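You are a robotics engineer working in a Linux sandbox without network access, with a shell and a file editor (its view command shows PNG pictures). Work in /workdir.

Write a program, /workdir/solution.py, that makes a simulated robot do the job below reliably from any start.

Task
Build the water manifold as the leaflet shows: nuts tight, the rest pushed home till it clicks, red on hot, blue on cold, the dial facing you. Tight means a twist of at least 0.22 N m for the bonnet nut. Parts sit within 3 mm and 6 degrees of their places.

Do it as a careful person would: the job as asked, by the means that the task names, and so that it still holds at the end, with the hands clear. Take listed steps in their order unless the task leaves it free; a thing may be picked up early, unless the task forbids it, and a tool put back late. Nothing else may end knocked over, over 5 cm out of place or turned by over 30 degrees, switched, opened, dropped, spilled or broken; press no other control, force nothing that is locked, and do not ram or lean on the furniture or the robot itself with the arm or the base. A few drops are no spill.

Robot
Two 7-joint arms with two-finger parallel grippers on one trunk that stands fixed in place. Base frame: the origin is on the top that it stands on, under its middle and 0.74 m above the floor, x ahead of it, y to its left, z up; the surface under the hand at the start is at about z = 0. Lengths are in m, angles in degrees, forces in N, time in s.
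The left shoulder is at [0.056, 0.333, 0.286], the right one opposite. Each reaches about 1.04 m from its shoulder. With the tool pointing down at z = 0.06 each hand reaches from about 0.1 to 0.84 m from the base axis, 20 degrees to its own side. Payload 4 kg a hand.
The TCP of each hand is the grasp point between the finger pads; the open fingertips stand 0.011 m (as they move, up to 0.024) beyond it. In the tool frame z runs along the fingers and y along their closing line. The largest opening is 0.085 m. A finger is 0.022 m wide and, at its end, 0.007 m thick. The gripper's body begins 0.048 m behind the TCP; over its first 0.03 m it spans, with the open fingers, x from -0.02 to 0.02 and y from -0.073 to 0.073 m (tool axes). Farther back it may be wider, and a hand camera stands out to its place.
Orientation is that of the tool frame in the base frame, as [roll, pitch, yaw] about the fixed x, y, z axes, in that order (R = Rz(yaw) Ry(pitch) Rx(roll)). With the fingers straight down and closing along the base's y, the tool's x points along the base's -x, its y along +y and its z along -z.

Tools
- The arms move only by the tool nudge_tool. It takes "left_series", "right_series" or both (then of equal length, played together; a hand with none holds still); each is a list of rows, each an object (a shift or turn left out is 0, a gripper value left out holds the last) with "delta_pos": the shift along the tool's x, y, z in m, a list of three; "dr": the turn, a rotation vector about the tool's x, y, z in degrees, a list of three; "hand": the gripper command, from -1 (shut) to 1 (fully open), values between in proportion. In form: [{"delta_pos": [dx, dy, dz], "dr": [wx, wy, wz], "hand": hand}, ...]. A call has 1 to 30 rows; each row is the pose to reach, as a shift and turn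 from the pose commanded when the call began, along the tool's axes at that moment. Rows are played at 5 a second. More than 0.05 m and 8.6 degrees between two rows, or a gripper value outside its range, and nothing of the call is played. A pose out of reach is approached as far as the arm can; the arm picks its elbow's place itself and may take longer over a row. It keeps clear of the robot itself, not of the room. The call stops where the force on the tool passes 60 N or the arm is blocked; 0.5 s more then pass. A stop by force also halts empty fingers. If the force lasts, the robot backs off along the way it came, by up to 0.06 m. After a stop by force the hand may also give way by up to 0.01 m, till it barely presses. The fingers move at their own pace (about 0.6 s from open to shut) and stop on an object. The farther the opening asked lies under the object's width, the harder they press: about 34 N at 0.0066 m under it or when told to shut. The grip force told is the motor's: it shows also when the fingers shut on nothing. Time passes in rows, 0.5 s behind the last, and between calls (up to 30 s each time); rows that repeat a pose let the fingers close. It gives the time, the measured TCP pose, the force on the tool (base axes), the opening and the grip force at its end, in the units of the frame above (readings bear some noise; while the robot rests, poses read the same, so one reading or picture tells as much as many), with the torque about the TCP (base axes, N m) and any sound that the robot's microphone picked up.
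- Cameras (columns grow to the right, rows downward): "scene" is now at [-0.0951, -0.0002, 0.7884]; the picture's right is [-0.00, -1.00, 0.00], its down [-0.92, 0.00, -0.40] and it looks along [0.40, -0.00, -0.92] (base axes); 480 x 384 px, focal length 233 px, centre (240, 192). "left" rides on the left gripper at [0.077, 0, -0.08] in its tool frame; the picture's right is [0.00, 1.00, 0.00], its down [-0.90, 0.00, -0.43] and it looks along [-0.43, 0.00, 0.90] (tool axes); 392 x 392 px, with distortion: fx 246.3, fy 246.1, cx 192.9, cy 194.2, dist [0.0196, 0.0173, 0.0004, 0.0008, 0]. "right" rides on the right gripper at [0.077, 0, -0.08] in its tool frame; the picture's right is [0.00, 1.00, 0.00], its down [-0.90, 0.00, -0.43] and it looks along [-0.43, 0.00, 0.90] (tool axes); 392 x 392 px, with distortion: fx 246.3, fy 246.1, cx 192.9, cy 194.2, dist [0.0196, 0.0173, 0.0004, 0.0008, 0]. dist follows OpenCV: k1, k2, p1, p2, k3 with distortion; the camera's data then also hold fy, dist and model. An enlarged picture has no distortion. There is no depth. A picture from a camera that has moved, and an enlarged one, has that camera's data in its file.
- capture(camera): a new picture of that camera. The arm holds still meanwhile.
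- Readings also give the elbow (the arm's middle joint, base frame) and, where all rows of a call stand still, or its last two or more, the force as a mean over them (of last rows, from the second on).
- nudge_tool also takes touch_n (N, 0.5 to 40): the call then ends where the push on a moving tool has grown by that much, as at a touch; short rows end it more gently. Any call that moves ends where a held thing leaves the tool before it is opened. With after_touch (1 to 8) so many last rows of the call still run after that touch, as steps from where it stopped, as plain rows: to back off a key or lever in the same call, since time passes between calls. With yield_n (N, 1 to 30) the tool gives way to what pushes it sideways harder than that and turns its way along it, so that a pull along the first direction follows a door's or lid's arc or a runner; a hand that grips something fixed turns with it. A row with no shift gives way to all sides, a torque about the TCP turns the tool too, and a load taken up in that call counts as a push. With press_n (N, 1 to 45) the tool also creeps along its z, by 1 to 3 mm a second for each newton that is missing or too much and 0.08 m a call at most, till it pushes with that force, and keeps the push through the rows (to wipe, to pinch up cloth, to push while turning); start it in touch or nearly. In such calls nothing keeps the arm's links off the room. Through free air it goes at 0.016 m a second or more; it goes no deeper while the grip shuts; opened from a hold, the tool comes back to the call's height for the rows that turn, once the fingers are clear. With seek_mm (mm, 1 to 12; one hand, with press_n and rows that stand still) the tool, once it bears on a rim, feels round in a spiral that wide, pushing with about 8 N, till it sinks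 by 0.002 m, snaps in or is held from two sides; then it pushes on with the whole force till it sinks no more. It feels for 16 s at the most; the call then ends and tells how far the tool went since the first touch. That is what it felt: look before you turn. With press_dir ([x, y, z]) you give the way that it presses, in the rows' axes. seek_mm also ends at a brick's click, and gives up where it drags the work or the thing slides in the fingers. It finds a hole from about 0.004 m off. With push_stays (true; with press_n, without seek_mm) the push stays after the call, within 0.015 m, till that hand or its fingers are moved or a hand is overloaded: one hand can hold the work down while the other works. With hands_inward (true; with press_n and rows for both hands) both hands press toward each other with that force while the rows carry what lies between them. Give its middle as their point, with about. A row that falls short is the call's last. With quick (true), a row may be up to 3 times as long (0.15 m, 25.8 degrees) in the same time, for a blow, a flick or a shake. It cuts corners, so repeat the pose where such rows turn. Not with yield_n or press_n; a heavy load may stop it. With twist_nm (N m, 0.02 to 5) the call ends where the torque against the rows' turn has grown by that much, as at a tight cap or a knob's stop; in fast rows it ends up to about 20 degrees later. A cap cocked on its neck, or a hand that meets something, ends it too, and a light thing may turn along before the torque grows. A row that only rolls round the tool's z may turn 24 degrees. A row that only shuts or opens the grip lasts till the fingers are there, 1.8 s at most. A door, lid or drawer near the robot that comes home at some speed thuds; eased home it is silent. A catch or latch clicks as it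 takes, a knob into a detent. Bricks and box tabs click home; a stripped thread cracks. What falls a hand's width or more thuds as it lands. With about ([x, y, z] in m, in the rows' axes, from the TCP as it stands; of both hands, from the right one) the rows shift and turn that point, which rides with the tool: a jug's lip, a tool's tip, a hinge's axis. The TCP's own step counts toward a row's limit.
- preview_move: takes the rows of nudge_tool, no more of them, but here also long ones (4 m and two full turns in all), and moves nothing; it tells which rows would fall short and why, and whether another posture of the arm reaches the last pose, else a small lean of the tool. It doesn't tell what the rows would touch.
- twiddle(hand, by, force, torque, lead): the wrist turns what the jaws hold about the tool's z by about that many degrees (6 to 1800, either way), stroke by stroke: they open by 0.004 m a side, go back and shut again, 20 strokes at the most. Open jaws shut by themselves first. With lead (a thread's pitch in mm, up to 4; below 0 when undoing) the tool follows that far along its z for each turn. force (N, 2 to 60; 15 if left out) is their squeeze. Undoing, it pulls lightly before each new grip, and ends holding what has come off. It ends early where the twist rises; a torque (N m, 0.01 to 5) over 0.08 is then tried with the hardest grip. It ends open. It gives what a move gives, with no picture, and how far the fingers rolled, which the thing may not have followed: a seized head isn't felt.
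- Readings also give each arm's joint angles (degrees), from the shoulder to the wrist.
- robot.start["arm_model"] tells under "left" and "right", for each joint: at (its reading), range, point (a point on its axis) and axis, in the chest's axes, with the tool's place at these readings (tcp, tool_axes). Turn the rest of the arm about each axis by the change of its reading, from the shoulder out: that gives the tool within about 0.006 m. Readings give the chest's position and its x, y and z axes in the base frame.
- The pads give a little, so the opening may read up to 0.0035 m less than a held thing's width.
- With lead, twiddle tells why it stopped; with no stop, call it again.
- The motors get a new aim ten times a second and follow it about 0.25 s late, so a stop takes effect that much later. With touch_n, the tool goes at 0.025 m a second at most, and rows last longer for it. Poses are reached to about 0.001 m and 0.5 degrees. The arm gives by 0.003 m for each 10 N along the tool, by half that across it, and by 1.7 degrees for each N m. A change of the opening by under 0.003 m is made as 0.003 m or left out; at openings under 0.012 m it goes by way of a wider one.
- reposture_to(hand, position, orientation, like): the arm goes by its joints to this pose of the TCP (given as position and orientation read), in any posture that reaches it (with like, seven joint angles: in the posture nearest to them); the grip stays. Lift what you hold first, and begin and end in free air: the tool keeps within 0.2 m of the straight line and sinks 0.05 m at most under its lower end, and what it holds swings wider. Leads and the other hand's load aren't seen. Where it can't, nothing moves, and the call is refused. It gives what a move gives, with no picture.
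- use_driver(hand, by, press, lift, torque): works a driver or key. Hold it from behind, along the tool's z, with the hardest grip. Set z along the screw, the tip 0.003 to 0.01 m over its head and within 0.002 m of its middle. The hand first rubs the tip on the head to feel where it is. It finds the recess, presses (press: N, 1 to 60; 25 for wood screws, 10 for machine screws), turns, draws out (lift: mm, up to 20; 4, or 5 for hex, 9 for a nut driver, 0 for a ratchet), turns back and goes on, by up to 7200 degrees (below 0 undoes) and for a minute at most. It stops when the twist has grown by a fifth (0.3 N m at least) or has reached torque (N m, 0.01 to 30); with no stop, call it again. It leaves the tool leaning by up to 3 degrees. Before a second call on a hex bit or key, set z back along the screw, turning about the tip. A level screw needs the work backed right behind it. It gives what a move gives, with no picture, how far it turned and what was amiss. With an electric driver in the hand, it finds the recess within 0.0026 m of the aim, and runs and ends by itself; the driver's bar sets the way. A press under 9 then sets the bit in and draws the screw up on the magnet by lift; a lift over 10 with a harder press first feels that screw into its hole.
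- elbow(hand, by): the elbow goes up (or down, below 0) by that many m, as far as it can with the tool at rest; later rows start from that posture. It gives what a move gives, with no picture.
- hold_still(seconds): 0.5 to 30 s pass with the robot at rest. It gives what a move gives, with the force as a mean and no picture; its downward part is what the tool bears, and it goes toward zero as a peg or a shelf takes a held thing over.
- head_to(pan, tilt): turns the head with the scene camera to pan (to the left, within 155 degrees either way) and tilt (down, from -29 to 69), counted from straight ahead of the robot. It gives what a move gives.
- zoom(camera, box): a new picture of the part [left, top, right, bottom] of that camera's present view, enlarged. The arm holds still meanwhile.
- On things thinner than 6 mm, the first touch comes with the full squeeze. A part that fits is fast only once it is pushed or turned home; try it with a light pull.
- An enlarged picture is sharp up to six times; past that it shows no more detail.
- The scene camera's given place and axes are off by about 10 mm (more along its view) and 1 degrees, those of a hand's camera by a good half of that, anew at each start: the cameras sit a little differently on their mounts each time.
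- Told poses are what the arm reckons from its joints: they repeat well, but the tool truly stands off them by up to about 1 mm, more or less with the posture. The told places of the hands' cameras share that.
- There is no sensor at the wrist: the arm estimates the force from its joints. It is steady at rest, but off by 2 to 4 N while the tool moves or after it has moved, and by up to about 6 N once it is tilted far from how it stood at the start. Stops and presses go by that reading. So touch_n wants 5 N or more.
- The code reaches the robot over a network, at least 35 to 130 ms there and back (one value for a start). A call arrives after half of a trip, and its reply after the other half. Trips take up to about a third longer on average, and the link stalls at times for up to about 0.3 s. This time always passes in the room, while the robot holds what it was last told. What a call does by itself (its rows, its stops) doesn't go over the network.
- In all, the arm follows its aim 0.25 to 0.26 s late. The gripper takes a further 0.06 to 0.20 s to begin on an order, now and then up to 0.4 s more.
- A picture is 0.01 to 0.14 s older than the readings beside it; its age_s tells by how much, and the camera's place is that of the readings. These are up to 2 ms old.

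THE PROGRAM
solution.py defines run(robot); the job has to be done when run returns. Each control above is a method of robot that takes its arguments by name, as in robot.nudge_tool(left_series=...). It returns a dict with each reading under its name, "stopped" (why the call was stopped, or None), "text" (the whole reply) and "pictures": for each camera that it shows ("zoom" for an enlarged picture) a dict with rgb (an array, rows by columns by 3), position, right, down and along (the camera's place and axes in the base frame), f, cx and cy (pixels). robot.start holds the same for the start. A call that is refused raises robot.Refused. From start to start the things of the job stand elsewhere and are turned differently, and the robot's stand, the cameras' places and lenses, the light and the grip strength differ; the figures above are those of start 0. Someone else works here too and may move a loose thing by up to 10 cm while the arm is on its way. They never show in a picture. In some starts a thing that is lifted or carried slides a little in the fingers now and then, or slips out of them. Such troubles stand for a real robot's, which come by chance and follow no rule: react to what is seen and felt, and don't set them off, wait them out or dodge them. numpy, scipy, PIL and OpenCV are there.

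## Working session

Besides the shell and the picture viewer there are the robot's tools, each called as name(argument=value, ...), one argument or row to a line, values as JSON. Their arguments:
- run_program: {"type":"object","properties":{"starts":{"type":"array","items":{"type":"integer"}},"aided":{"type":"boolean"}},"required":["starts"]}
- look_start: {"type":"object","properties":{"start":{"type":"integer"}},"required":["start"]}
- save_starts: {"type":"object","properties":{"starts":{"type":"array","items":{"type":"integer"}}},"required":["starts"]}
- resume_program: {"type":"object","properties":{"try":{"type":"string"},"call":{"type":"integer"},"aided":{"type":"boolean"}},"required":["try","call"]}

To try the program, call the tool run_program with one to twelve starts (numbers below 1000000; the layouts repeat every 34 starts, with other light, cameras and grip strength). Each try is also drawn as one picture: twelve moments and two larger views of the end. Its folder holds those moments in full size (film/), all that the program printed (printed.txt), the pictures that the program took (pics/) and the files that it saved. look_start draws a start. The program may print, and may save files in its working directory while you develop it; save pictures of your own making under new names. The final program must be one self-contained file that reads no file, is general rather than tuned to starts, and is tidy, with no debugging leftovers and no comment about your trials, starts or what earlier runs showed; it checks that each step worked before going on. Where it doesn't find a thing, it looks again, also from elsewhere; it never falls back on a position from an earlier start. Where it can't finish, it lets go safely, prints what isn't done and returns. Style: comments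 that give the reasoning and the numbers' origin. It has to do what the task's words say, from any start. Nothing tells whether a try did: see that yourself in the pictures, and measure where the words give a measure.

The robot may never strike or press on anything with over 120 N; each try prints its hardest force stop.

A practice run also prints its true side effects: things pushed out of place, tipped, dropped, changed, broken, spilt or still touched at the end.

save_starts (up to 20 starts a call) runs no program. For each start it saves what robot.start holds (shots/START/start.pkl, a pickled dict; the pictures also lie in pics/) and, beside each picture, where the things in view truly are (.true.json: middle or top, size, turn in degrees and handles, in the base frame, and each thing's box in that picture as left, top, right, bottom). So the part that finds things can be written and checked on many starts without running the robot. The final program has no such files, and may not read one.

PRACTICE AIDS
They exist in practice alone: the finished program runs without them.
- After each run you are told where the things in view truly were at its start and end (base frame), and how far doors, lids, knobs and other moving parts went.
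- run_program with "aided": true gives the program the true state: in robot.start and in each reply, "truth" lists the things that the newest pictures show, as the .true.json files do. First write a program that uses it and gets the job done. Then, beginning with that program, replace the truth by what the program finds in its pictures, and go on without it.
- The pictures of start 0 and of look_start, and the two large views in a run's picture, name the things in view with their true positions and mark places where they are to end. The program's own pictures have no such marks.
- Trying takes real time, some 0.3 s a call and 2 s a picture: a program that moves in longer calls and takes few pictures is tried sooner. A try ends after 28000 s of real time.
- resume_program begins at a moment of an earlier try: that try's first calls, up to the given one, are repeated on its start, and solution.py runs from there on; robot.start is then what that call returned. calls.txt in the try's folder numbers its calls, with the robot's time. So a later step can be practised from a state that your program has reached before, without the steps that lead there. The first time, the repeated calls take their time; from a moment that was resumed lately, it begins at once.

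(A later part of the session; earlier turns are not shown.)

```bash
cd /workdir && cat src/6_sight.py
```

```text
# ------------------------------------------------------------------------------------------------
# Sight: calibrating the cameras on the manifold, and keeping track of the loose parts.
# ------------------------------------------------------------------------------------------------

def reconcile(fits, bench):
    """The bench's pose and the correction of a hand camera's mount that make several views agree.
    Each fit is (view, the bench's pose as its camera sees it, the point looked at)."""
    # The bench is level and at z = 0 but for the arm's own error, and a mount is off by about 6 mm
    # and 0.6 degrees. Single views scatter by 0.4 mm and 0.12 degrees.
    doubts = np.array([0.03, 0.03, 0.0006, 0.1, 0.1, 3, 0.007, 0.007, 0.007, 0.6, 0.6, 0.6])

    def poses(amounts):
        return bench @ small_move((amounts * doubts)[:6]), small_move((amounts * doubts)[6:])

    def misfit(amounts):
        place, correction = poses(amounts)
        errors = [(inverse(view.told @ correction @ seen) @ place, point) for view, seen, point in fits]
        return np.concatenate([amounts] + [np.append((apply(error, point) - point) / (0.4 * MM),
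                                                     rotation_between(np.eye(4), error) / 0.12)
                                           for error, point in errors])

    return poses(least_squares(misfit, least_squares(misfit, np.zeros(12)).x, loss="soft_l1", f_scale=2).x)


class Sight:
    def __init__(self, room):
        self.room, self.refuted, self.doubtful = room, [], []
        self.looks, self.clues, self.followed = 0, [], []  # since a part was last lost
        # A grid over the bench, with how likely a missing part is to be at each point. Before any
        # look, that is the less the farther from the manifold.
        self.grid = np.array([(x, y, 12) for x in range(BENCH_X[0] + 30, BENCH_X[1], 25)
                              for y in range(BENCH_Y[0] + 25, BENCH_Y[1], 25)]) * MM
        self.odds = np.exp(-norm(self.grid / (0.3, 0.6, 1)) ** 2)

    def head_picture(self, point, width):
        head = self.room.head
        # The mast's top holds the camera, so it is no blocker.
        blockers = [s for s in self.room.robot_solids() if distance([s], self.head_pose[:3, 3], 0.2) > 0.15]
        return head.aim(self.head_pose, point, width, blockers)

    def hand_picture(self, arm, point, width):
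        return arm.picture(point, width, self.room.robot_solids(but=arm))

    def find_bench(self):
        """Finds the manifold with the head camera, turning the head if it doesn't show."""
        room, head = self.room, self.room.head
        guesses = np.array(list(itertools.product(np.arange(0.1, 0.7, 0.014), np.arange(-0.4, 0.4, 0.014),
                                                  np.arange(-90, 91, 5))))
        for head_angles in (None, (0, 60), (30, 60), (-30, 60)):
            if head_angles:
                room.link.call("head_to", pan=head_angles[0], tilt=head_angles[1])
                room.pan, room.tilt = head_angles
            head.bench = np.eye(4)
            whole = head.snapshot(np.zeros(2), 1, [])
            score, bench = match_bench_colours(whole, guesses, (0.014, 0.014, 4))
            if score > 0.55:  # the manifold scores 0.7 or more, anything else under 0.45
                for camera in (head, *room.arms):
                    camera.bench = bench
                self.head_told, self.head_angles = whole.told, (room.pan, room.tilt)
                return
        raise Setback("the manifold is not to be seen")

    @property
    def head_pose(self):
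        return inverse(self.room.head.bench) @ self.head_told

    def calibrate_head(self):
        """Fits the bench in the head camera's own terms, which takes up that camera's error."""
        for width in (1.0, 0.8, 1.2):
            view = self.head_picture(np.zeros(3), width)
            pose, quality, _ = fit_edges([view], BENCH_MODEL, np.eye(4), freedoms((X, Y, Z), (X, Y, Z), 0.008, 0.8))
            if quality > 0.5:
                self.room.head.bench = self.room.head.bench @ pose
                return
        raise Setback("the head camera could not be calibrated on the manifold")

    def find_leaflet(self):
        for width in (0.9, 1.3):
            contrast, pose = match_leaflet(self.head_picture(np.array([0.15, 0, 0.05]), width))
            if contrast > 0.15:  # it gives 0.3 to 0.45
                self.room.leaflet = moved(pose, LEAFLET)
                return
        raise Setback("the leaflet, which the hands must keep clear of, is not to be seen")

    def calibrate_hand(self, arm):
        """Views the manifold from several sides. Its pose and the error of the camera's mount are
        what makes the views agree: the mount's error turns with the hand, and the bench does not."""
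        room, side, fits = self.room, 1 if arm.name == "left" else -1, []
        arm.bench = levelled(room.head.bench)
        wishes = [(0.08, 0, 0), (-0.08, 0, -25), (0, 70, 0), (0.08, 170, 15), (0.1, -90, 0), (0, 45, -20), (0.05, -45, 15)]
        for y, yaw, tilt in wishes:
            if len(fits) == 5:
                break
            point = np.array([-0.02, y * side, 0.04])
            angles = np.array(list(itertools.product(range(-45, 46, 15), (-20, -10, 0, 10, 20))))
            tools, joints, cost = room.viewpoints(arm, point, 0.27, angles + (yaw * side, tilt))
            cost += abs(angles).sum(1) / 30
            if np.isinf(cost.min()):
                continue
            try:
                room.go(arm, tools[cost.argmin()], joints[cost.argmin()])
            except Setback as setback:
                print(f"A view of the manifold is left out: {setback}.")
                continue
            view = self.hand_picture(arm, point, 0.36)
            _, rough = match_bench_colours(view, np.zeros((1, 3)), (0.015, 0.015, 1.5))
            pose, quality, _ = max((fit_edges([view], BENCH_MODEL, guess, freedoms((X, Y, Z), (X, Y, Z), 0.007, 0.7),
                                              passes=(1, 0.5, 0.2)) for guess in (np.eye(4), rough)), key=lambda fit: fit[1])
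            if quality > 0.6:
                fits.append((view, inverse(view.camera) @ pose, point))
                if len(fits) == 1:
                    arm.bench = levelled(arm.bench @ pose)
        if len(fits) < 3:
            raise Setback(f"the {arm.name} camera could not be calibrated on the manifold")
        arm.bench, arm.correction = reconcile(fits, arm.bench)

    def calibrate(self):
        self.find_bench()
        self.find_leaflet()
        for arm in self.room.arms:
            self.room.park(arm)
        self.calibrate_head()
        self.find_leaflet()
        for arm in self.room.arms:
            self.calibrate_hand(arm)

    def missing(self):
        known = [part.kind for part in self.room.loose + self.room.fitted]
        return [kind for kind in KINDS.values() if known.count(kind) < kind.count]

    def suspect(self, point):
        """A part was lost at this point. Moved by someone or dropped, it is likely within 0.15 m."""
        self.odds = np.maximum(self.odds, 0.02 + np.exp(-(norm((self.grid - point)[:, :2]) / 0.15) ** 2))
        self.looks, self.followed = 0, []

    def recheck(self, view, part):
        """Refits a known part that a view shows, and forgets it if it isn't there."""
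        room, pixel = self.room, view.pixel_size(part.centre)
        if not in_plain_view(view, part.kind, part.pose, steep=0.25):
            return
        others = room.leaflet + room.part_solids(but=part)
        views = [view] + [part.view] * (part.rest == LEANING and part.view is not None)
        fit = settle(views, part, 3 * MM, others)
        if fit and fit.score < 0.65 and part.rest != LEANING and part.view and pixel < 0.8 * MM:
            propped = settle([view, part.view], Part(part.kind, part.pose), 3 * MM, others)
            fit = propped if propped and propped.score > max(fit.score, FOUND) else fit
        if fit is None:
            return
        if part.kind.family in ("nut", "wheel") and pixel < 0.8 * MM:  # only a close view tells their two faces well apart
            over = settle(views, fit.turned_over(), MM, others)
            fit = over if over and over.score > fit.score + 0.04 else fit
        if fit.score < STILL_THERE:
            room.loose.remove(part)
            self.refuted.append(Part(part.kind, part.pose, view=view))
            self.suspect(part.centre)
        elif pixel < 1.2 * part.pixel or norm(fit.centre - part.centre) > 4 * MM:
            part.pose, part.rest, part.score, part.view = fit.pose, fit.rest, fit.score, view

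    def borne_out(self, part):
        """Whether a doubtful part was seen at the same place before, from another side. If not, it is
        a clue: against the light, a pale part hardly shows on the bench."""
        if any(old.kind is part.kind and old.rest == part.rest and norm(old.centre - part.centre) < 0.004
               and angle_between(old.view.eye - part.centre, part.view.eye - part.centre) > 20 for old in self.doubtful):
            return part.kind in self.missing()
        self.doubtful.append(part)
        self.clues.append((part.kind, part.centre))
        return False

    def update(self, view, thorough=False):
        """Brings what is known of the loose parts up to date with a view."""
        room = self.room
        for part in list(room.loose):
            self.recheck(view, part)
        parts, clues = find_parts(view, room.loose + room.fitted, room.leaflet, self.missing(), thorough)
        self.clues += [(kind, place) for kind, place in clues if kind in self.missing()]
        for part in parts:
            if part.score <= FOUND and not self.borne_out(part):
                continue
            rivals = [old for old in room.loose if part.overlaps(old.solids) or old.overlaps(part.solids)]
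            refuted = any(old.kind is part.kind and norm(old.centre - part.centre) < 0.008
                          and old.pixel < 0.8 * part.pixel and part.score < 0.75 for old in self.refuted)
            if not refuted and all(old.score < part.score for old in rivals):
                room.loose = [old for old in room.loose if old not in rivals] + [part]
        for kind in KINDS.values():  # of too many, the worst fit was a stain or another part's end
            same = sorted((part for part in room.loose if part.kind is kind), key=lambda part: part.score)
            if len(same) + sum(part.kind is kind for part in room.fitted) > kind.count and same[0].score < 0.68:
                room.loose.remove(same[0])

    def mark_seen(self, view, share_left):
        seen = view.frames(self.grid, 0.04 / view.pixel_size(view.at_height(view.size / 2, 0)))
        seen &= unit(view.eye - self.grid)[:, 2] > STEEP
        self.odds[seen & view.shows(self.grid, FIXTURES + self.room.leaflet + self.room.part_solids())] *= share_left

    def survey(self):
        """With the arms out of its way, the head camera looks the bench over in six pieces."""
        for arm in self.room.arms:
            self.room.park(arm)
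        self.room.turn_head(*self.head_angles)
        points = [np.array([x, y, 0]) for x in (-0.21, 0.12) for y in (-0.37, 0, 0.37)]
        for point in sorted(points, key=lambda point: -self.odds[norm(self.grid - point) < 0.2].sum()):
            if self.missing():
                view = self.head_picture(point, 0.52)
                self.mark_seen(view, 0.1)
                self.update(view)

    def likely_places(self):
        """How likely each point of the grid is to hold a missing part: by the first clue that is still
        open, or else by the odds. A place with a clue gets three looks at the most."""
        self.clues = [(kind, place) for kind, place in self.clues
                      if kind in self.missing() and distance(self.room.part_solids(), place) > 0.008
                      and sum(norm(place - old) < 0.04 for old in self.followed) < 3]
        if not self.clues:
            return self.odds
        self.followed.append(self.clues[0][1])
        self.clues = [(kind, place) for kind, place in self.clues if norm(place - self.followed[-1]) > 0.04]
        return np.exp(-(norm(self.grid - self.followed[-1]) / 0.03) ** 2)

    def look_closer(self):
        """Takes a hand camera to where a missing part is likeliest to be."""
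        room = self.room
        solids = FIXTURES + room.leaflet + room.part_solids()
        self.odds[distance(solids + room.mast() + [s for arm in room.arms for s in arm.base_solids()], self.grid) < 0.004] = 0
        nearness = np.exp(-(norm(self.grid[:, None] - self.grid) / 0.07) ** 2)
        odds = self.likely_places() + 1e-9
        spot = (nearness @ odds).argmax()
        near, choices = nearness[spot] > 0.1, []
        weights = (odds * nearness[spot])[near]
        for arm in room.arms:
            tools, joints, cost = room.viewpoints(arm, self.grid[spot], 0.27, itertools.product(range(0, 360, 30), (-20, 0, 25)))
            for k in np.flatnonzero(np.isfinite(cost)):
                eye = (tools[k] @ arm.mount)[:3, 3]
                blockers = solids + room.robot_solids(but=arm) + moved(tools[k], finger_solids(WIDEST))
                blocked = hidden(blockers, eye, self.grid[near]) @ weights / weights.sum()
                choices.append((cost[k] + 10 * blocked + room.chance.random() * 2, arm, tools[k], joints[k]))
        self.odds[near] *= 0.6  # also if there is no way to look there
        if choices:
            _, arm, tool, joints = min(choices, key=lambda choice: choice[0])
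            room.go_to_view(arm, tool, joints)
            view = self.hand_picture(arm, self.grid[spot], 0.34)
            self.mark_seen(view, 0.15)
            self.update(view, thorough=True)

    def take_stock(self, wanted):
        """Looks for missing parts: briefly whenever one is lost, since it could be in the fingers'
        way, and at length if none of the wanted kinds is at hand."""
        while self.missing():
            stuck = wanted and not any(part.kind in wanted for part in self.room.loose)
            if self.looks >= (50 if stuck else 7):
                break
            self.looks += 1
            try:
                self.survey() if self.looks % 16 == 1 else self.look_closer()
            except Setback as setback:
                print(f"A view of the bench is left out: {setback}.")

    def local_shift(self, view, blockers):
        """How far the manifold seems from its place in a close view: the arm's error in this posture."""
        pose, quality, _ = fit_edges([view], BENCH_MODEL, np.eye(4), freedoms((X, Y), (), 0.001) + freedoms([Z], (), 0.0003),
                                     blockers, passes=(1,))
        return pose[:3, 3] if quality > 0.55 and norm(pose[:3, 3]) < 0.003 else np.zeros(3)
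```

```bash
cd /workdir && cat src/7_planner.py
```

```text
# ------------------------------------------------------------------------------------------------
# Planning: a grasp, an arm and its postures such that a part can be both taken and put in.
# ------------------------------------------------------------------------------------------------

# For each family: the least z on the part that the fingers may reach, and its grips as (z, width).
GRIPS = {"cartridge": (26, ((36, 14), (42, 14))), "nut": (-99, ((7.5, 38),)), "wheel": (-99, ((8, 39.5),)),
         "stub": (-99, [(z, 16) for z in (50, 36, 64, 18, 82)]), "arrester": (22, [(z, 26) for z in (54, 40, 68, 80)]),
         "gauge": (25, ((62, 49.6), (62, 22)))}
APPROACH = 0.07   # the hand stops this far short of a grasp to look, and draws back as far to let go
LIFT = 0.012      # a part goes straight up this far, which clears a cradle's pegs, and then draws back
STANDOFF = 0.012  # a held part stops this far short of its entry, to be looked at
RELEASE = 0.009   # the jaws open by this much to let go
DRAG = 0.03       # a lying part rolls half as far as the fingertip on it goes, and must stay under its 22 mm
OPEN_BENCH = np.array([-0.16, 0, 0])  # between the cradles, where both arms can come from most sides
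GOOD = 5          # a plan that costs less is not worth bettering; an upright hand with room all round costs 0

Grasp = collections.namedtuple("Grasp", "tool width cost")
Placing = collections.namedtuple("Placing", "cost goal joints")
Plan = collections.namedtuple("Plan", "cost arm part hold width joints placing")  # hold: the part in the tool frame
Drag = collections.namedtuple("Drag", "cost arm part tool joints way")


def tilt_of(tools):
    """How far tools lean from pointing straight down."""
    return np.degrees(np.arccos(np.clip(-tools[..., 2, 2], -1, 1)))


def closing_lines(part, width):
    """The directions in which the jaws can close on a part: across one of its cylinders, or on the
    two faces of the gauge. Only those within 30 degrees of level are of use on the bench, and within
    55 degrees of the gauge's stem a finger would land on that."""
    axis = part.pose[:3, 2 if part.kind.round else 0]
    if not part.kind.round and width < 30 * MM:
        lines = np.array([axis, -axis])
    else:
        level = unit(np.cross(axis, Z + X * 1e-3))
        lines = Rotation.from_rotvec(np.outer(range(0, 360, 15), axis), degrees=True).apply(level)
    return lines[(abs(lines[:, 2]) < 0.55) & (abs(lines @ part.pose[:3, 2]) < 0.57)]


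def grasps(part):
    """All tool poses in which the pads get a sound hold, as deep as the bench and the part allow."""
    floor, grips = GRIPS[part.kind.family]
    level = part.level if part.level > 0.012 else 0  # the fingers fit between a cradle's rails
    for z, width in np.array(grips) * MM:
        point = apply(part.pose, Z * z)
        for closing in closing_lines(part, width):
            down = unit(closing * closing[2] - Z)
            for tilt in range(-60, 61, 15):
                axes = np.column_stack([np.cross(closing, down), closing, down]) @ spin(1, tilt)
                # A leaning pad reaches lowest with a corner, which is brought near the part's middle.
                aside, depth = -5 * MM * axes[2, 0], 12 * MM
                for normal, height in ((Z, point[2] - level - 2.5 * MM), (part.pose[:3, 2], z - floor * MM)):
                    nx, ny, nz = normal @ axes
                    spare = height - 11 * MM * abs(nx) - aside * nx - (width / 2 + 10 * MM) * abs(ny)
                    depth = min(depth, spare / max(-nz, 1e-3))
                bite = depth + 6 * MM * abs(axes[2, 0])
                if bite > 2.5 * MM:
                    tool = frame(axes, point) @ shift((-aside, 0, depth - fingertip(width)))
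                    sight = unit(axes @ (0.43, 0, -0.9))[2]  # how steeply the hand's camera looks down
                    yield Grasp(tool, width, (tilt_of(tool) / 45) ** 2 + max(0, 1 - bite / (7 * MM)) + 2 * abs(closing[2])
                                + ((z / MM - grips[0][0]) / 35) ** 2 + 2.5 * max(0, 0.75 - sight))


def crowding(room):
    """The cost of having little room: nothing from 6 mm on, and infinite under 0.5 mm."""
    return np.where(room < 0.5 * MM, np.inf, np.maximum(1 - room / (6 * MM), 0) * 2)


def way_in(tools):
    """The ends of the straight moves by which a hand takes a part: it comes from the first."""
    return tools @ shift(-Z * APPROACH), tools, shift(Z * LIFT) @ tools @ shift(-Z * APPROACH)


class Planner:
    def __init__(self, room):
        self.room = room

    def opening(self, solids, part, tool, width):
        """The cost of the best opening with which to go down to a grasp and lift it, and that opening."""
        down = np.array([tool @ shift(-Z * APPROACH * share) for share in (0, 0.15, 0.35, 0.65, 1)])
        up = shift(Z * LIFT) @ down
        closed, best = self.room.hand_room(up, width, solids).min(), (np.inf, 0)
        # The part may have been touching its neighbours, but it must not be drawn through them.
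        if closed > 0 and distance(solids, apply(up[1:] @ inverse(tool) @ part.pose, part.kind.hull), 0.01).min() > -1.5 * MM:
            for margin, cost in ((8, 0), (5, 0.3), (2.5, 1)):  # mm a side; a close look is good to about 1
                gap = width + 2 * margin * MM
                if cost < best[0]:
                    best = min(best, (cost + crowding(min(closed, self.room.hand_room(down, gap, solids).min())), gap))
        return best

    def placing(self, arm, part, hold, width, goals, rise, out, useful=lambda goal: True):
        """The best of several poses in which to leave a held part, coming to it from `rise` m along
        `out`. The joints are those at the start of that way."""
        room, tools = self.room, goals @ inverse(hold)
        order = np.argsort(tilt_of(tools), kind="stable")[:min(400, (tilt_of(tools) < 100).sum())]
        if not len(order):
            return None
        goals, tools = goals[order], tools[order]
        stages = [shift(out * rise) @ tools, tools, tools @ shift(-Z * APPROACH)]
        joints, cost = room.best_postures(arm, *stages)
        cost += (tilt_of(tools) / 45) ** 2
        order = np.argsort(cost)[:min(60, np.isfinite(cost).sum())]
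        if not len(order):
            return None
        passed = np.array([*stages, shift(out * rise / 2) @ tools, tools @ shift(-Z * APPROACH / 3)])[:, order]
        spare = room.hand_room(passed.reshape(-1, 4, 4), width + RELEASE, room.obstacles(arm, but=part))
        cost[order] += crowding(spare.reshape(len(passed), -1).min(0))
        for k in order[np.argsort(cost[order])]:
            if np.isfinite(cost[k]) and useful(goals[k]):
                return Placing(cost[k], goals[k], joints[k])
        return None

    def search(self, part, place, enough=0.0, but=None):
        """The cheapest plan to take a part and to leave it as `place(arm, hold, width)` finds best.
        The search ends early at a cost of `enough`. `but` is a part to be thought away."""
        room, options, best, placings = self.room, list(grasps(part)), None, {}
        tools = np.array([grasp.tool for grasp in options]).reshape(-1, 4, 4)
        ranked = []
        for arm in room.arms if options else ():
            joints, cost = room.best_postures(arm, *way_in(tools))
            cost += [grasp.cost for grasp in options]
            ranked += [(cost[k], arm, options[k], joints[k]) for k in np.flatnonzero(np.isfinite(cost))]
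        solids = {arm: room.obstacles(arm, but=but or part) for arm in room.arms}
        for cost, arm, grasp, joints in sorted(ranked, key=lambda option: option[0]):
            if best and best.cost < max(cost + 0.2, enough):
                break
            hold = inverse(grasp.tool) @ part.pose
            # Grasps that differ only by a turn about a round part's axis can be placed alike.
            key = arm, *np.rint(hold[:3, 2 if part.kind.round else 0:] * 40).flat, *np.rint(hold[:3, 3] / 0.002)
            if key in placings and (not placings[key] or best and cost + placings[key].cost > best.cost):
                continue
            cost += self.opening(solids[arm], part, grasp.tool, grasp.width)[0]
            if cost < (best.cost if best else np.inf):
                if key not in placings:
                    placings[key] = place(arm, hold, grasp.width)
                if placing := placings[key]:
                    cost += placing.cost + (abs((placing.joints - joints) * JOINT_LEVERS).max() / 110) ** 4  # a long carry
                    if not best or cost < best.cost:
                        best = Plan(cost, arm, part, hold, grasp.width, joints, placing)
        return best

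    def into_slot(self, arm, part, hold, width, slot):
        return self.placing(arm, part, hold, width, slot.poses, slot.entry + STANDOFF, slot.out)

    def direct(self, part, slot, enough=0.0, but=None):
        """A plan that takes a part straight to its slot."""
        return self.search(part, lambda arm, hold, width: self.into_slot(arm, but or part, hold, width, slot), enough, but)

    def free_spots(self, part, near):
        """A few places on the bench, well apart, with room for a part and the fingers round it."""
        spots = np.array([(x, y, 0.012) for x in np.arange(-0.26, 0.25, 0.02) for y in np.arange(-0.5, 0.51, 0.02)])
        solids = [solid for arm in self.room.arms for solid in self.room.obstacles(arm, but=part)]
        spots = spots[distance(solids, spots, 0.1) > part.kind.radius + 0.02]
        rating = norm(spots - near) - 2 * distance(solids, spots, 0.1) + 0.2 * ~on_bench(spots, 0.18)
        spots = spots[np.argsort(rating)]
        chosen = []
        while len(spots) and len(chosen) < 5:
            chosen.append(spots[0] * (1, 1, 0))
            spots = spots[norm(spots - spots[0]) > 0.1]
        return chosen

    def onto_bench(self, arm, part, hold, width, spots, useful=lambda goal: True):
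        """The best way to put a held part down, in any rest that is neither tall nor upside down."""
        kind, goals = part.kind, []
        for rest, resting in kind.rests.items():
            if rest != "inverted" and resting[2, 3] + kind.centre @ resting[2, :3] < 0.03:
                rolls = range(0, 360 if kind.round and has_heading(kind, resting) else 1, 5)
                poses = np.array([resting @ turn(Z, roll) for roll in rolls])
                jaws = abs((poses @ inverse(hold))[:, 2, 1])  # they are to be level
                goals += [shift(spot) @ turn(Z, yaw) @ pose for pose in poses[jaws < min(jaws.min() + 0.02, 0.5)]
                          for spot in spots for yaw in range(0, 360, 30)]
        goals = np.array(goals).reshape(-1, 4, 4)
        # Where the fingertips reach past the part, it has to drop the last few millimetres.
        drop = np.maximum(2.5 * MM - apply(goals @ inverse(hold), fingertip_corners(width))[..., 2].min(1), 0)
        goals[:, 2, 3] += drop
        return self.placing(arm, part, hold, width, goals[drop < 0.012], APPROACH, Z, useful)

    def anyhow(self, arm, part, hold, width, spots):
        """A way to put a part down however it sits in the fingers: in a rest if it can be, and else
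        with the fingers pointing down."""
        lowest = max(fingertip(width) + 3 * MM, apply(hold, part.kind.hull)[:, 2].max())
        goals = [shift(spot + Z * lowest) @ turn(Z, yaw) @ DOWN @ hold for spot in spots for yaw in range(0, 360, 30)]
        return (self.onto_bench(arm, part, hold, width, spots)
                or self.placing(arm, part, hold, width, np.array(goals).reshape(-1, 4, 4), APPROACH, Z))

    def aside(self, part, spots):
        """A plan that takes a part to one of some free spots."""
        return self.search(part, lambda arm, hold, width: self.anyhow(arm, part, hold, width, spots), GOOD)

    def by_way_of_bench(self, part, slot):
        """A plan that puts a part down where, and so that, it can then go straight to its slot."""
        spots, verdicts = self.free_spots(part, (part.centre + slot.pose[:3, 3]) / 2), {}

        def useful(goal):
            there = resting_part(part.kind, goal)
            heading = goal[:2, 2] + goal[:2, 0] * (not part.kind.round)
            key = there.rest, *np.rint(there.centre / 0.01), *np.rint(heading * 10)
            if key not in verdicts and len(verdicts) < 30:
                verdicts[key] = self.direct(there, slot, enough=GOOD, but=part)
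            return verdicts.get(key) and verdicts[key].cost < GOOD

        return self.search(part, lambda arm, hold, width: self.onto_bench(arm, part, hold, width, spots, useful), GOOD)

    def out_of_the_way(self, part):
        """A plan that takes away a neighbour which crowds a part."""
        gaps = {other: distance(part.solids, apply(other.pose, other.kind.hull)).min()
                for other in self.room.loose if other is not part}
        for other in sorted((other for other in gaps if gaps[other] < 0.04), key=gaps.get):
            if plan := self.aside(other, [spot for spot in self.free_spots(other, other.centre) if norm(spot - part.centre) > 0.12]):
                return plan
        return None

    def into_the_open(self, part):
        """A plan to drag a part with the shut fingertips on its top, for when it lies too near to
        something for the fingers to get round it."""
        room, points, plans = self.room, apply(part.pose, part.kind.hull), []
        top = points[points[:, 2] > points[:, 2].max() - MM].mean(0)
        for arm, heading in itertools.product(room.arms, range(0, 360, 30)):
            solids, way = room.obstacles(arm, but=part), apply(turn(Z, heading), X * DRAG)
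            shifts = np.linspace(0, 1, 4)[:, None] * way
            gaps = distance(solids, points + shifts[:, None], 0.03)
            openness = 2 * gaps.mean(1) + distance(solids, top + shifts + Z * 0.06, 0.12)
            if gaps.min() < min(gaps[0].min(), 0) - MM or openness[-1] <= openness[0] or not on_bench(top + way, 0.06):
                continue
            # The hand may lean to the side, and less readily along the way, where a part rolls out from under it.
            leans = np.array(list(itertools.product(range(-45, 46, 15), (-40, -20, 0, 20, 40), range(0, 360, 90))))
            tools = np.array([shift(top - way / 4) @ turn(Z, heading) @ turn(X, aside) @ turn(Y, along) @ turn(Z, yaw) @ DOWN
                              for aside, along, yaw in leans])
            tips = np.column_stack([np.sign(-tools[:, 2, :2].round(3)) * (0.011, 0.007), np.full(len(tools), fingertip(0))])
            tools[:, :3, 3] -= (tools[:, :3, :3] @ tips[..., None])[..., 0]
            stages = [shift(offset) @ tools for offset in (Z * APPROACH, 0 * Z, way, way + Z * APPROACH)]
            joints, cost = room.best_postures(arm, *stages)
            cost += ((leans[:, :2] / (45, 20)) ** 2).sum(1) + (leans[:, 2] % 180 > 0) - 150 * (openness[-1] - openness[0])
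            if len(usable := np.flatnonzero(np.isfinite(cost))):
                cost[usable] += crowding(np.min([room.hand_room(stage[usable], 0, solids) for stage in stages], 0) - 2 * MM)
                plans.append(Drag(cost.min(), arm, part, tools[cost.argmin()], joints[cost.argmin()], way))
        best = min(plans, key=lambda plan: plan.cost, default=None)
        return best._replace(cost=GOOD) if best and np.isfinite(best.cost) else None

    def straight_move(self, pairs):
        """The first good plan that takes a part straight to its slot, or else the best one."""
        best = None
        for part, slot in pairs:
            plan = self.direct(part, slot)
            if plan and (not best or plan.cost < best[0].cost):
                best = plan, slot
            if plan and plan.cost < GOOD:
                break
        return best

    def preparing_move(self, pairs):
        def clear(part, _):
            spots = [spot for spot in self.free_spots(part, OPEN_BENCH) if norm(spot - part.centre) > 0.08]
            return self.aside(part, spots[:3]) or self.out_of_the_way(part) or self.into_the_open(part)

        for prepare in (self.by_way_of_bench, clear):
            for part, slot in dict(reversed(pairs)).items():
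                if plan := prepare(part, slot):
                    return plan, None
        return None

    def next_move(self, slots):
        """A plan for one of the empty slots of a step, and that slot (None if the plan only prepares).
        If the bar on the head's mast is what is in the way, the head is turned."""
        room, pairs = self.room, []
        for kind in dict.fromkeys(slot.kind for slot in slots):
            parts = sorted((part for part in room.loose if part.kind is kind), key=lambda part: -part.centre[1])
            # Parts and slots are paired in their order along the bench, so that none has far to go.
            pairs += [(abs(i - j), part, slot) for i, part in enumerate(parts)
                      for j, slot in enumerate(slot for slot in slots if slot.kind is kind)]
        pairs = [pair[1:] for pair in sorted(pairs, key=lambda pair: pair[0])]
        if not pairs:
            raise Setback(f"no {slots[0].kind.name} is to be found")
        near_mast = distance(room.mast(), np.array([part.centre for part, _ in pairs]), 0.2).min() < 0.2
        present, moves = room.pan, []
        for (find, detour), pan in itertools.product(((self.straight_move, 0), (self.preparing_move, 3)),
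                                                     [present] + [-75, 75] * bool(near_mast)):
            room.pan = pan
            if move := find(pairs):
                moves.append((move[0].cost + detour + (pan != present), pan, move))
            room.pan = present
            if any(cost < GOOD + detour + 1.5 for cost, _, _ in moves):
                break
        if not moves:
            raise Setback(f"no way was found to fetch {slots[0]}")
        _, pan, move = min(moves, key=lambda option: option[0])
        room.turn_head(pan, room.tilt)
        return move

    def early_move(self, steps):
        """A plan that takes a part out from beside the manifold, if the parts that go on before it
        would leave the hand no room there."""
        room, now, ahead = self.room, self.room.fitted, []
        for slots in steps:
            for part in (part for part in room.loose if part.kind in [slot.kind for slot in slots]):
                room.fitted = ahead
                shut_in = not self.search(part, lambda *_: Placing(0, None, PARKED), enough=np.inf)
                room.fitted = now
                if shut_in and (move := self.preparing_move([(part, next(slot for slot in slots if slot.kind is part.kind))])):
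                    return move[0]
            ahead = ahead + [Part(slot.kind, slot.pose) for slot in slots]
        return None

    def from_above(self, tools, gap, but):
        """The best arm and the best of several upright tool poses for work on a fitted part."""
        room, choices = self.room, []
        for arm in room.arms:
            joints, cost = room.best_postures(arm, shift(Z * APPROACH) @ tools, tools)
            cost += crowding(room.hand_room(tools, gap, room.obstacles(arm, but)))
            cost += abs(joints - arm.joints).max(1) / 100
            choices.append((cost.min(), arm, tools[cost.argmin()], joints[cost.argmin()]))
        cost, *choice = min(choices, key=lambda choice: choice[0])
        if np.isinf(cost):
            raise Setback(f"no hand gets at the {but.kind.name} from above")
        return choice
```

```bash
cd /workdir && cat src/5_room.py; cat dev/log.py dev/stress.py
```

```text
# ------------------------------------------------------------------------------------------------
# The room: what is known to be where, and how an arm gets about in it.
# ------------------------------------------------------------------------------------------------

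PARKED = np.array([0, -12, 0, 35, 0, 35, 0])  # nearly upright: out of the head camera's view
JOINT_LEVERS = (1, 1, 0.6, 1, 0.6, 0.6, 0.25)  # how far a degree of each joint moves the hand
NO_LOAD = np.zeros((0, 3))
TRAVEL_ROOM = 0.015
TRAVEL_HEIGHT = CARTRIDGE_HEIGHT + 0.008      # passes over a part that was moved unseen


class Room:
    def __init__(self, robot):
        self.link = Link(robot)
        self.head = Camera(self.link, "scene")
        self.arms = [Arm(self.link, side) for side in ("left", "right")]
        self.loose, self.fitted, self.leaflet = [], [], []
        self.chance = np.random.default_rng(0)
        self.pan, self.tilt = self.link.readings["head pan, tilt"]
        self.failures = []  # (arm, tool pose) of places that it did not get to, or that led nowhere

    def other(self, arm):
        return self.arms[arm is self.arms[0]]

    def mast(self):
        """The head's mast: a foot, a bar that pans with the head, and a pole that leans back."""
        panned = inverse(self.arms[0].bench) @ turn(Z, self.pan)
        return moved(panned, [rod((0, 0, -5), (0, 0, 90), 52), box((-60, 95), (-28, 28), (70, 120)),
                              rod((25, 0, 110), (-38, 0, 450), 30), rod((-38, 0, 450), (-100, 0, 790), 30),
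                              rod((-100, 0, 740), (-100, 0, 860), 80)])

    def robot_solids(self, but=None):
        """The robot, but for the moving links of one arm."""
        return self.mast() + [solid for arm in self.arms
                              for solid in arm.base_solids() + ([] if arm is but else arm.moving_solids())]

    def part_solids(self, but=None):
        return [solid for part in self.loose + self.fitted if part is not but for solid in part.solids]

    def obstacles(self, arm, but=None):
        """All that a hand must keep off. An idle arm counts as parked, since it is parked first."""
        idle = self.other(arm)
        return (FIXTURES + self.leaflet + WALLS + self.part_solids(but) + self.mast() + arm.base_solids()
                + idle.base_solids() + self.parked_solids(idle))

    def parked_solids(self, arm):
        elbow = arm.forward(PARKED)[0]
        return [rod(apply(inverse(arm.bench), arm.shoulder) / MM, elbow / MM + Z * 50, 68)]

    def hand_room(self, tools, gap, solids, load=NO_LOAD):
        """For each tool pose, how much more room than it needs the hand has, with what it holds."""
        points, needed = hand_cloud(round(gap / MM))
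        points, needed = np.vstack([points, load]), np.append(needed, np.zeros(len(load)))
        placed = apply(tools, points)
        return (np.where(placed[..., 2] < needed, -1, distance(solids, placed, 0.035)) - needed).min(-1)

    def arm_room(self, arm, joints):
        """For each posture, how far the links are from the room and the hand is from the upper arm."""
        idle = self.other(arm)
        points, radii = arm.link_cloud(joints)
        solids = self.leaflet + WALLS + BENCH + self.mast() + idle.base_solids() + self.parked_solids(idle)
        hand = apply(arm.forward(joints)[2].reshape(-1, 4, 4), np.array([(0, 0, 0), (0.07, 0, -0.1), (0, 0, -0.15)]))
        own = norm(hand.reshape(*joints.shape[:-1], 3, 1, 3) - points[..., None, :5, :]).min((-1, -2)) - 0.125
        return np.minimum((distance(solids, points, 0.13) - radii).min(-1), own)

    def best_postures(self, arm, *stages):
        """For stacks of tool poses that are passed one after the other by short straight moves:
        the best joints for the first of them, and a cost (infinite where it can't be done)."""
        cost, first = np.tile(abs(SWIVELS) / 120, (len(stages[0]), 1)), None
        for failed in (failed for failed_arm, failed in self.failures if failed_arm is arm):
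            cost[(norm(stages[0] - failed)[:, :3].max(1) < 0.4) & (norm((stages[0] - failed)[:, :3, 3]) < 0.04)] += 2
        for tools in stages:
            joints, margins = arm.postures(tools)
            first = joints if first is None else first
            room = self.arm_room(arm, joints)
            cost = cost + (np.maximum(20 - margins, 0) / 10 + np.maximum(0.04 - room, 0) * 50
                           + np.maximum(20 - joints[..., 5], 0) / 10) / len(stages)  # a straight wrist is singular
            cost[(margins < 4) | (room < 0.008) | (abs(joints - first).max(-1) > 75)] = np.inf
        cost += 5 * (first[..., 0] > 105)  # the arm reaches round behind the mast, which is a long way to go
        best = np.arange(len(cost)), cost.argmin(1)
        return first[best], cost[best]

    def stretch(self, arm, a, b):
        """Tool poses and joints at small steps of a move by the joints between two (pose, joints)."""
        shares = np.linspace(0, 1, 3 + int(abs((b[1] - a[1]) * JOINT_LEVERS).max() / 1.5))[:, None]
        joints = a[1] + shares * (b[1] - a[1])
        tools = arm.forward(joints)[2]
        tools[:, :3, 3] += (1 - shares) * (a[0] - tools[0])[:3, 3] + shares * (b[0] - tools[-1])[:3, 3]
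        return tools, joints

    def waypoints(self, arm, start, end):
        """Places that a route may pass, as (pose, joints): its ends, places round and between them,
        and the way the arm came."""
        points = [start, end, *arm.trail]

        def add(poses, like):
            options, margins = arm.postures(np.array(poses))
            change = np.where(margins > 3, abs(options - like).max(-1), np.inf)
            points.extend((pose, joints[c.argmin()]) for pose, joints, c in zip(poses, options, change) if c.min() < 70)

        for pose, joints in (start, end):
            ways = ([Z * rise for rise in (0.03, 0.06, 0.09, 0.13, 0.19, 0.27)] + [-pose[:3, 2] * 0.05, -pose[:3, 2] * 0.1]
                    + list(self.chance.normal((0, 0, 0.05), (0.06, 0.06, 0.03), (10, 3))))
            add([shift(way) @ pose for way in ways], joints)
            upright = np.where([1, 0, 0, 0, 0, 0, 1], joints, PARKED)  # high enough to swing past the mast
            points += [(arm.forward(via)[2], via) for via in (upright, (upright + joints) / 2)]
        for share in (0.25, 0.5, 0.75):
            joints = start[1] + share * (end[1] - start[1])
            pose = frame(arm.forward(joints)[2][:3, :3], between(start[0], end[0], share)[:3, 3])
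            add([shift(Z * rise) @ pose for rise in (0, 0.04, 0.08, 0.15)], joints)
        return points

    def route_price(self, arm, ends, load):
        """A function that tells what passing each of some postures costs: the more the less room and
        height there is. The two ends are given, so near them a route need only be as good as they are."""
        solids, cloud = self.obstacles(arm), np.vstack([hand_cloud(round(arm.gap / MM))[0], load])

        def measure(tools, postures):
            return np.array([np.minimum(self.hand_room(tools, arm.gap, solids, load), self.arm_room(arm, postures)),
                             apply(tools, cloud)[..., 2].min(1)])

        end_poses, end_postures = map(np.array, zip(*ends))
        end_rooms, end_heights = measure(end_poses, end_postures)

        def price(tools, postures):
            room, height = measure(tools, postures)
            from_ends = norm(tools[:, :3, 3] - end_poses[:, None, :3, 3])

            def lack(have, at_ends, wanted, slope):
                return np.maximum(np.minimum((at_ends[:, None] - 0.002 + slope * from_ends).min(0), wanted) - have, 0)

            cost = 300 * lack(room, end_rooms, TRAVEL_ROOM, 0.1) + 100 * lack(height, end_heights, TRAVEL_HEIGHT, 0.5)
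            cost += 2 * len(load[:1]) * ~on_bench(tools[:, :3, 3], 0.06)
            return np.where(lack(room, end_rooms, 0.003, 0.02) > 0, np.inf, cost)

        return price

    def cheapest_chain(self, arm, points, price, loaded, refused):
        """The cheapest way from the first waypoint to the second, or None. Stretches are priced only
        once they are part of the cheapest chain."""
        poses, postures = map(np.array, zip(*points))
        # A load is kept low, so that it falls little if it slips.
        heights, lengths = np.add.outer(poses[:, 2, 3], poses[:, 2, 3]), norm(poses[:, None, :3, 3] - poses[:, :3, 3])
        cost = 0.4 + abs((postures[:, None] - postures) * JOINT_LEVERS).max(-1) / 60 + loaded * 8 * heights * (0.15 + lengths)
        unfit = np.isinf(price(poses, postures))
        cost[unfit], cost[:, unfit] = np.inf, np.inf
        for a, b in refused:
            cost[np.ix_(abs(postures - a).max(1) < 12, abs(postures - b).max(1) < 12)] = np.inf
        priced = set()
        while len(priced) < 200:
            _, before = dijkstra(cost, indices=0, return_predecessors=True)
            chain = [1]
            while chain[0] > 0:
                chain.insert(0, before[chain[0]])
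            if chain[0] < 0:
                break
            fresh = [pair for pair in zip(chain, chain[1:]) if pair not in priced]
            if not fresh:
                return [points[k] for k in chain]
            for a, b in fresh:
                cost[a, b] += price(*self.stretch(arm, points[a], points[b])).max()
                priced.add((a, b))
        return None

    def explore(self, arm, points, price):
        """Waypoints for when the arm has to get round something, such as the mast. A tree of free moves
        is grown from each end, toward places near the given waypoints, until the two trees meet."""
        def grow(chains, target):
            chain = min(chains, key=lambda chain: norm((chain[-1][1] - target[1]) * JOINT_LEVERS))
            tools, postures = self.stretch(arm, chain[-1], target)
            blocked = np.flatnonzero(price(tools, postures) > 2.9)
            if not len(blocked):
                chains.append(chain + [target])
            elif blocked[0] > 3:
                chains.append(chain + [(tools[blocked[0] - 2], postures[blocked[0] - 2])])
            return not len(blocked)

        trees = [[points[0]]], [[points[1]]]
        for k in range(400):
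            target = points[self.chance.integers(len(points))]
            if k % 6 > 1:
                via = np.clip(target[1] + self.chance.normal(0, 15 + k / 10, 7), arm.low + 10, arm.high - 10)
                target = arm.forward(via)[2], via
            grow(trees[k % 2], target)
            if grow(trees[1 - k % 2], trees[k % 2][-1][-1]):
                return trees[0][-1][1:] + trees[1][-1][1:-1]
        return []

    def find_route(self, arm, goal, joints, load, refused):
        ends = [(arm.pose, arm.joints), (goal, joints)]
        points, price = self.waypoints(arm, *ends), self.route_price(arm, ends, load)
        return (self.cheapest_chain(arm, points, price, len(load) > 0, refused)
                or self.cheapest_chain(arm, ends + self.explore(arm, points, price), price, len(load) > 0, refused))

    def follow(self, arm, route):
        """Returns the joints at the ends of the stretch that the robot refused, if it did."""
        for first, last in zip(route, route[1:]):
            tools, postures = self.stretch(arm, first, last)
            tools[-1] = last[0]
            # In hops of at most 60 degrees, which leave the robot no cause to go another way.
            hops = math.ceil(max(abs(postures[-1] - postures[0])[:6].max() / 60, 1))
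            for k in np.linspace(0, len(tools) - 1, hops + 1).astype(int)[1:]:
                try:
                    arm.swing(tools[k], postures[k])
                except Refusal:
                    return arm.joints, last[1]
            arm.trail = [*arm.trail, first][-8:]
        return None

    def travel(self, arm, goal, joints, load=NO_LOAD):
        """Takes the tool to a pose in free air, by a route that is checked against the room."""
        if arm.misses(goal) < 0.002 and abs(arm.joints - joints).max() < 30:
            return
        self.failures.append((arm, goal))  # until it has arrived
        refused = []
        for _ in range(3):
            route = self.find_route(arm, goal, joints, load, refused)
            if route and (stretch := self.follow(arm, route)):
                refused.append(stretch)
            elif route and arm.misses(goal) < 0.008:
                self.failures.pop()
                return
        raise Setback(f"there is no free route for the {arm.name} arm")

    def park(self, arm):
        if arm.pose[2, 3] < 1.0:
            joints = PARKED + (0, 0, 0, 0, 0, 0, 90 * np.sign(arm.joints[6]))
            self.travel(arm, arm.forward(joints)[2], joints)

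    def turn_head(self, pan, tilt):
        if (pan, tilt) != (self.pan, self.tilt):
            for arm in self.arms:
                self.park(arm)
            self.link.call("head_to", pan=float(pan), tilt=float(tilt))
            self.pan, self.tilt = pan, tilt

    def go(self, arm, goal, joints, load=NO_LOAD):
        self.park(self.other(arm))
        self.travel(arm, goal, joints, load)

    def go_to_view(self, arm, goal, joints):
        self.go(arm, goal, joints)
        if arm.gap < 0.045:  # the fingers would be in the middle of the picture
            arm.set_gap(WIDEST)

    def viewpoints(self, arm, point, reach, angles):
        """Tool poses, from (yaw, tilt) pairs, that have a point mid-picture at a given distance,
        with their joints and costs."""
        behind = shift(-apply(arm.mount, Z * reach))
        tools = np.array([shift(point) @ turn(Z, yaw) @ turn(Y, tilt) @ DOWN @ behind for yaw, tilt in angles])
        joints, cost = self.best_postures(arm, tools)
        cost[self.hand_room(tools, WIDEST, self.obstacles(arm)) < 0.02] = np.inf
        return tools, joints, cost




# ---- dev logging tail ----
import pickle, time, traceback
np.set_printoptions(precision=1, suppress=True, linewidth=220)
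_LOG = open('log.txt', 'w') if __name__ != 'devcore' else __import__('sys').stdout; _S = dict(F=None, n=0, depth=0, t0=time.time(), views=[], truth={})
def L(*a):
    F = _S['F']; c = F.room.link.readings['clock'] if F else 0
    print(f"{_S['n']:4d} {c:6.0f} {time.time()-_S['t0']:5.0f} " + '  ' * _S['depth'], *a, file=_LOG, flush=True)
_print = print
def print(*a, **k):
    if 'file' in k: return _print(*a, **k)
    L('PRINT', *a); _S['p'] = _S.get('p', 0) + 1
    if a[0].startswith(("Not", "The")): _print(a[0][:160])
def _d(x):
    if isinstance(x, Part): return f"<{x.kind.name} {x.rest} {x.centre*1000} s{x.score:.2f}>"
    if isinstance(x, Slot): return f"<{x.kind.family}@{x.pose[1,3]*1000:.0f}>"
    if isinstance(x, (Arm, Kind)): return x.name
    if isinstance(x, Held): return f"Held({_d(x.hold)} n{len(x.likeness.outline[0])} {x.sure})"
    if isinstance(x, Drag): return f"Drag({x.arm.name} {_d(x.part)} way {x.way*1000} tool {_d(x.tool)})"
    if isinstance(x, Plan): return f"Plan({x.cost:.1f} {x.arm.name} {_d(x.part)} w{x.width*1000:.0f} tilt {tilt_of(x.part.pose@inverse(x.hold)):.0f}/{tilt_of(x.placing.goal@inverse(x.hold)):.0f})"
    if isinstance(x, np.ndarray) and x.shape == (4, 4): return f"[{x[:3,3]*1000} z{np.round(x[:3,2],2).tolist()}]"
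    if isinstance(x, np.ndarray) and x.shape == (3,): return f"{x*1000}"
    if isinstance(x, np.ndarray): return f"arr{x.shape}"
    if isinstance(x, (tuple, list)): return '(' + ', '.join(_d(v) for v in x[:6]) + ')' if len(x) < 7 else f'list{len(x)}'
    if isinstance(x, float): return f"{x:.4g}"
    if isinstance(x, View): return 'view'
    if callable(x): return 'fn'
    return str(x)[:60]
def _wrap(cls, name, after=None):
    if not hasattr(cls, name): return
    f = getattr(cls, name)
    def g(self, *a, **k):
        L(f"{name}", *map(_d, a)); _S['depth'] += 1
        try: r = f(self, *a, **k)
        except Setback as e:
            _S['depth'] -= 1; L(f"!{name}: {e}"); raise
        _S['depth'] -= 1
        if r is not None or after: L(f"={name}", _d(r) if r is not None else '', after(self) if after else '')
        return r
    setattr(cls, name, g)
_call = Link.call
def _logged(self, control, **k):
    if time.time() - _S['t0'] > LIMIT: raise TimeoutError('dev limit')
    try: r = _call(self, control, **k)
    except Setback:
        _S['n'] += 1; L('REFUSED', k, 'from', self.readings[k['hand'] + '_joint angles'] if 'hand' in k else ''); raise
    _S['n'] += 1
    if control == 'zoom': _S['pic'] = r['pictures']['zoom']
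    for t in r.get('truth') or []: _S['truth'].setdefault(_S['n'], []).append(t)
    F = _S['F']
    heard = [l for l in r['text'].splitlines() if l.startswith(('heard', 'stopped', 'fingers rolled'))]
    heard = [l.split(': the force on the tool changed')[0] for l in heard]
    if control in ('nudge_tool', 'twiddle') or heard:
        side = k.get('hand') or ('left' if 'left_series' in k else 'right'); arm = F.room.arms[side == 'right']
        rows = k.get(side + '_series', [])
        L(f". {control[:5]} {side[0]} n{len(rows)} {({a:b for a,b in k.items() if 'series' not in a and a in ('touch_n','press_n','by','seek_mm','twist_nm')}) or ''} p{arm.pose[:3,3]*1000} gap {arm.gap*1000:.1f} f{arm.force}", *heard)
    return r
Link.call = _logged
_snap = Camera.snapshot
def _snapshot(self, *a):
    v = _snap(self, *a); v.pic, v.cast = _S['pic'], self.cast; F = _S['F']
    import sys as _sys
    fr = _sys._getframe(); names = []
    while fr: names.append(fr.f_code.co_name); fr = fr.f_back
    names = [n for n in names if n not in ('g', '_snapshot', 'aim', 'picture', 'hand_picture', 'head_picture', 'picture_of_held')]
    held = getattr(F, 'held', None)
    _S['views'].append(dict(n=_S['n'], tag=names[0], cam=self.name, pic=_S['pic'], camera=v.camera, cast=self.cast, blockers=v.blockers,
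                            tool=self.pose if isinstance(self, Arm) else None, gap=self.gap if isinstance(self, Arm) else None,
                            held=held and (held.part.kind.name, held.hold), loose=[(p.kind.name, p.pose, p.rest, p.score) for p in F.room.loose],
                            fitted=[(p.kind.name, p.pose) for p in F.room.fitted], leaflet=F.room.leaflet))
    L('. view', self.name, names[0]); return v
Camera.snapshot = _snapshot
_judge = judge
def judge(views, kind, pose, ways, others):
    r = _judge(views, kind, pose, ways, others)
    import sys as _sys
    who = _sys._getframe(1).f_code.co_name; who2 = _sys._getframe(2).f_code.co_name
    if who != 'settle' or who2 == 'hold_at_rest':
        L(f"judge {who} {kind.name} moved {(apply(r[0],kind.centre)-apply(pose,kind.centre))*1000} turned {rotation_between(pose,r[0])} score {r[1]:.2f} seen {r[2]:.2f}")
    return r
for _n in [n for n, v in vars(Fitter).items() if callable(v) and not n.startswith('_') and n not in ('check_held', 'picture_of_held', 'empty_hand', 'advance', 'carry_out', 'assemble', 'build', 'twiddle')]: _wrap(Fitter, _n)
for _n in ('calibrate', 'survey', 'look_closer', 'take_stock'): _wrap(Sight, _n, lambda s: f"missing {[k.name for k in s.missing()]}")
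_wrap(Sight, 'local_shift'); _wrap(Planner, 'next_move'); _wrap(Room, 'travel')
_init = Fitter.__init__
def _finit(self, robot):
    _init(self, robot); _S['F'] = self
Fitter.__init__ = _finit
import copyreg, io, os, zlib
class _P(pickle.Pickler):
    def persistent_id(self, o):
        if isinstance(o, Kind): return ('kind', o.name)
        if o is _S['F'].room.link.robot: return ('robot',)
        if isinstance(o, type) and o.__name__ in ('Fitter','Room','Link','Camera','Arm','Sight','Planner','Part','Slot','Plan','Placing','View','Held','Likeness'): return ('class', o.__name__)
        if isinstance(o, View): return ('view', o.pic, o.camera, o.cast, o.blockers)
class _U(pickle.Unpickler):
    def persistent_load(self, p):
        if p[0] == 'kind': return KINDS[p[1]]
        if p[0] == 'robot': return self.robot
        if p[0] == 'class': return globals()[p[1]]
        v = View(*p[1:]); v.pic, v.cast = p[1], p[3]; return v
def _dump(tag):
    with open(f"state_{_S['n']:04d}_{tag}.pk", 'wb') as f: _P(f).dump(_S['F'])
def _undump(path, robot):
    u = _U(open(path, 'rb')); u.robot = robot; return u.load()
_adv = Fitter.advance
def _advance(self, slots):
    _dump('adv')
    try: return _adv(self, slots)
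    except Setback:
        _dump('fail'); raise
Fitter.advance = _advance
_bld = Fitter.build
def _build(self):
    try: _bld(self)
    except Exception:
        L(traceback.format_exc()); _print(traceback.format_exc()[-900:]); raise
Fitter.build = _build
_run = run
RESUME = None
LIMIT = 4000
def _resume(robot):
    import glob
    F = _S['F'] = _undump(glob.glob(f'/workdir/runs/{RESUME[0]}/state_{RESUME[1]:04d}_*.pk')[0], robot); _S['n'] = RESUME[1]
    F.room.link.readings.update(robot.start)
    if 'EXPERIMENT' in globals(): return EXPERIMENT(F)
    F.assemble(); F.withdraw(); _print([str(s) for ss in F.steps for s in ss if not s.done])
def run(robot):
    try: (_resume if RESUME else _run)(robot)
    except Exception:
        L(traceback.format_exc()); _print(traceback.format_exc()[-900:])
    F = _S['F']
    pickle.dump(dict(views=_S['views'], truth=_S['truth'], bench=[a.bench for a in F.room.arms], head=F.room.head.bench,
                     correction=[a.correction for a in F.room.arms], start=dict(robot.start)), open('views.pkl', 'wb'))
    _print(f"calls {_S['n']} clock {F.room.link.readings['clock']:.0f} real {time.time()-_S['t0']:.0f}")
_fe = fit_edges
def fit_edges(views, model, pose, *a, **k):
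    r = _fe(views, model, pose, *a, **k)
    if isinstance(model, Likeness): L(f"like moved {(apply(r[0],model.centre)-apply(pose,model.centre))*1000} turned {norm(rotation_between(pose,r[0])):.1f} score {r[1]:.2f}")
    return r

# ---- dev stress: drop carried parts on purpose ----
_follow = Room.follow
_rng = None
P_DROP = 0.35
def _drop_follow(self, arm, route):
    global _rng
    F = _S['F']
    if _rng is None: _rng = np.random.default_rng(int(abs(self.link.robot.start['pictures']['scene']['rgb'].astype(int).sum())))
    if not F.held or F.held.arm is not arm or _rng.random() > P_DROP: return _follow(self, arm, route)
    parts = [self.stretch(arm, a, b) for a, b in zip(route, route[1:])]
    T = np.concatenate([p[0] for p in parts]); J = np.concatenate([p[1] for p in parts]); seg = np.concatenate([[i] * len(p[0]) for i, p in enumerate(parts)])
    k = int(np.clip(_rng.uniform(-0.15, 1.1), 0, 1) * (len(T) - 1))
    if k > 1:
        r = _follow(self, arm, route[:seg[k] + 1] + [(T[k], J[k]) if k < len(T) - 1 else route[-1]])
        if r: return r
    v = T[min(k + 2, len(T) - 1), :3, 3] - T[k, :3, 3]
    v = unit(v * (1, 1, 0)) * 0.012 * (0 < k < len(T) - 8)
    L('DROP', F.held.part.kind.name, _d(apply(arm.pose @ F.held.hold, F.held.part.kind.centre)))
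    arm.play([shift(v * s) @ arm.pose for s in (0, 1, 2, 3, 3)], F.held.width + 0.008)
    arm.set_gap(0)
    raise Setback('stress drop')
Room.follow = _drop_follow
def _assemble(self):
    for slots in self.steps:
        if not persist(lambda: self.advance(slots), 7 * len(slots) + 8):
            L('LOST', [str(s) for s in slots if not s.done], [k.name for k in self.sight.missing()])
            for k in self.sight.missing():
                if k in [s.kind for s in slots]: k.count -= 1
            if slots[0].kind.family in ('cartridge', 'nut'):
                for i, s in enumerate(list(slots)):
                    if not s.done:
                        for later in self.steps[self.steps.index(slots) + 1:3]: later[:] = [t for t in later if t.pose[1, 3] != s.pose[1, 3]]
Fitter.assemble = _assemble
LIMIT = 5000
```

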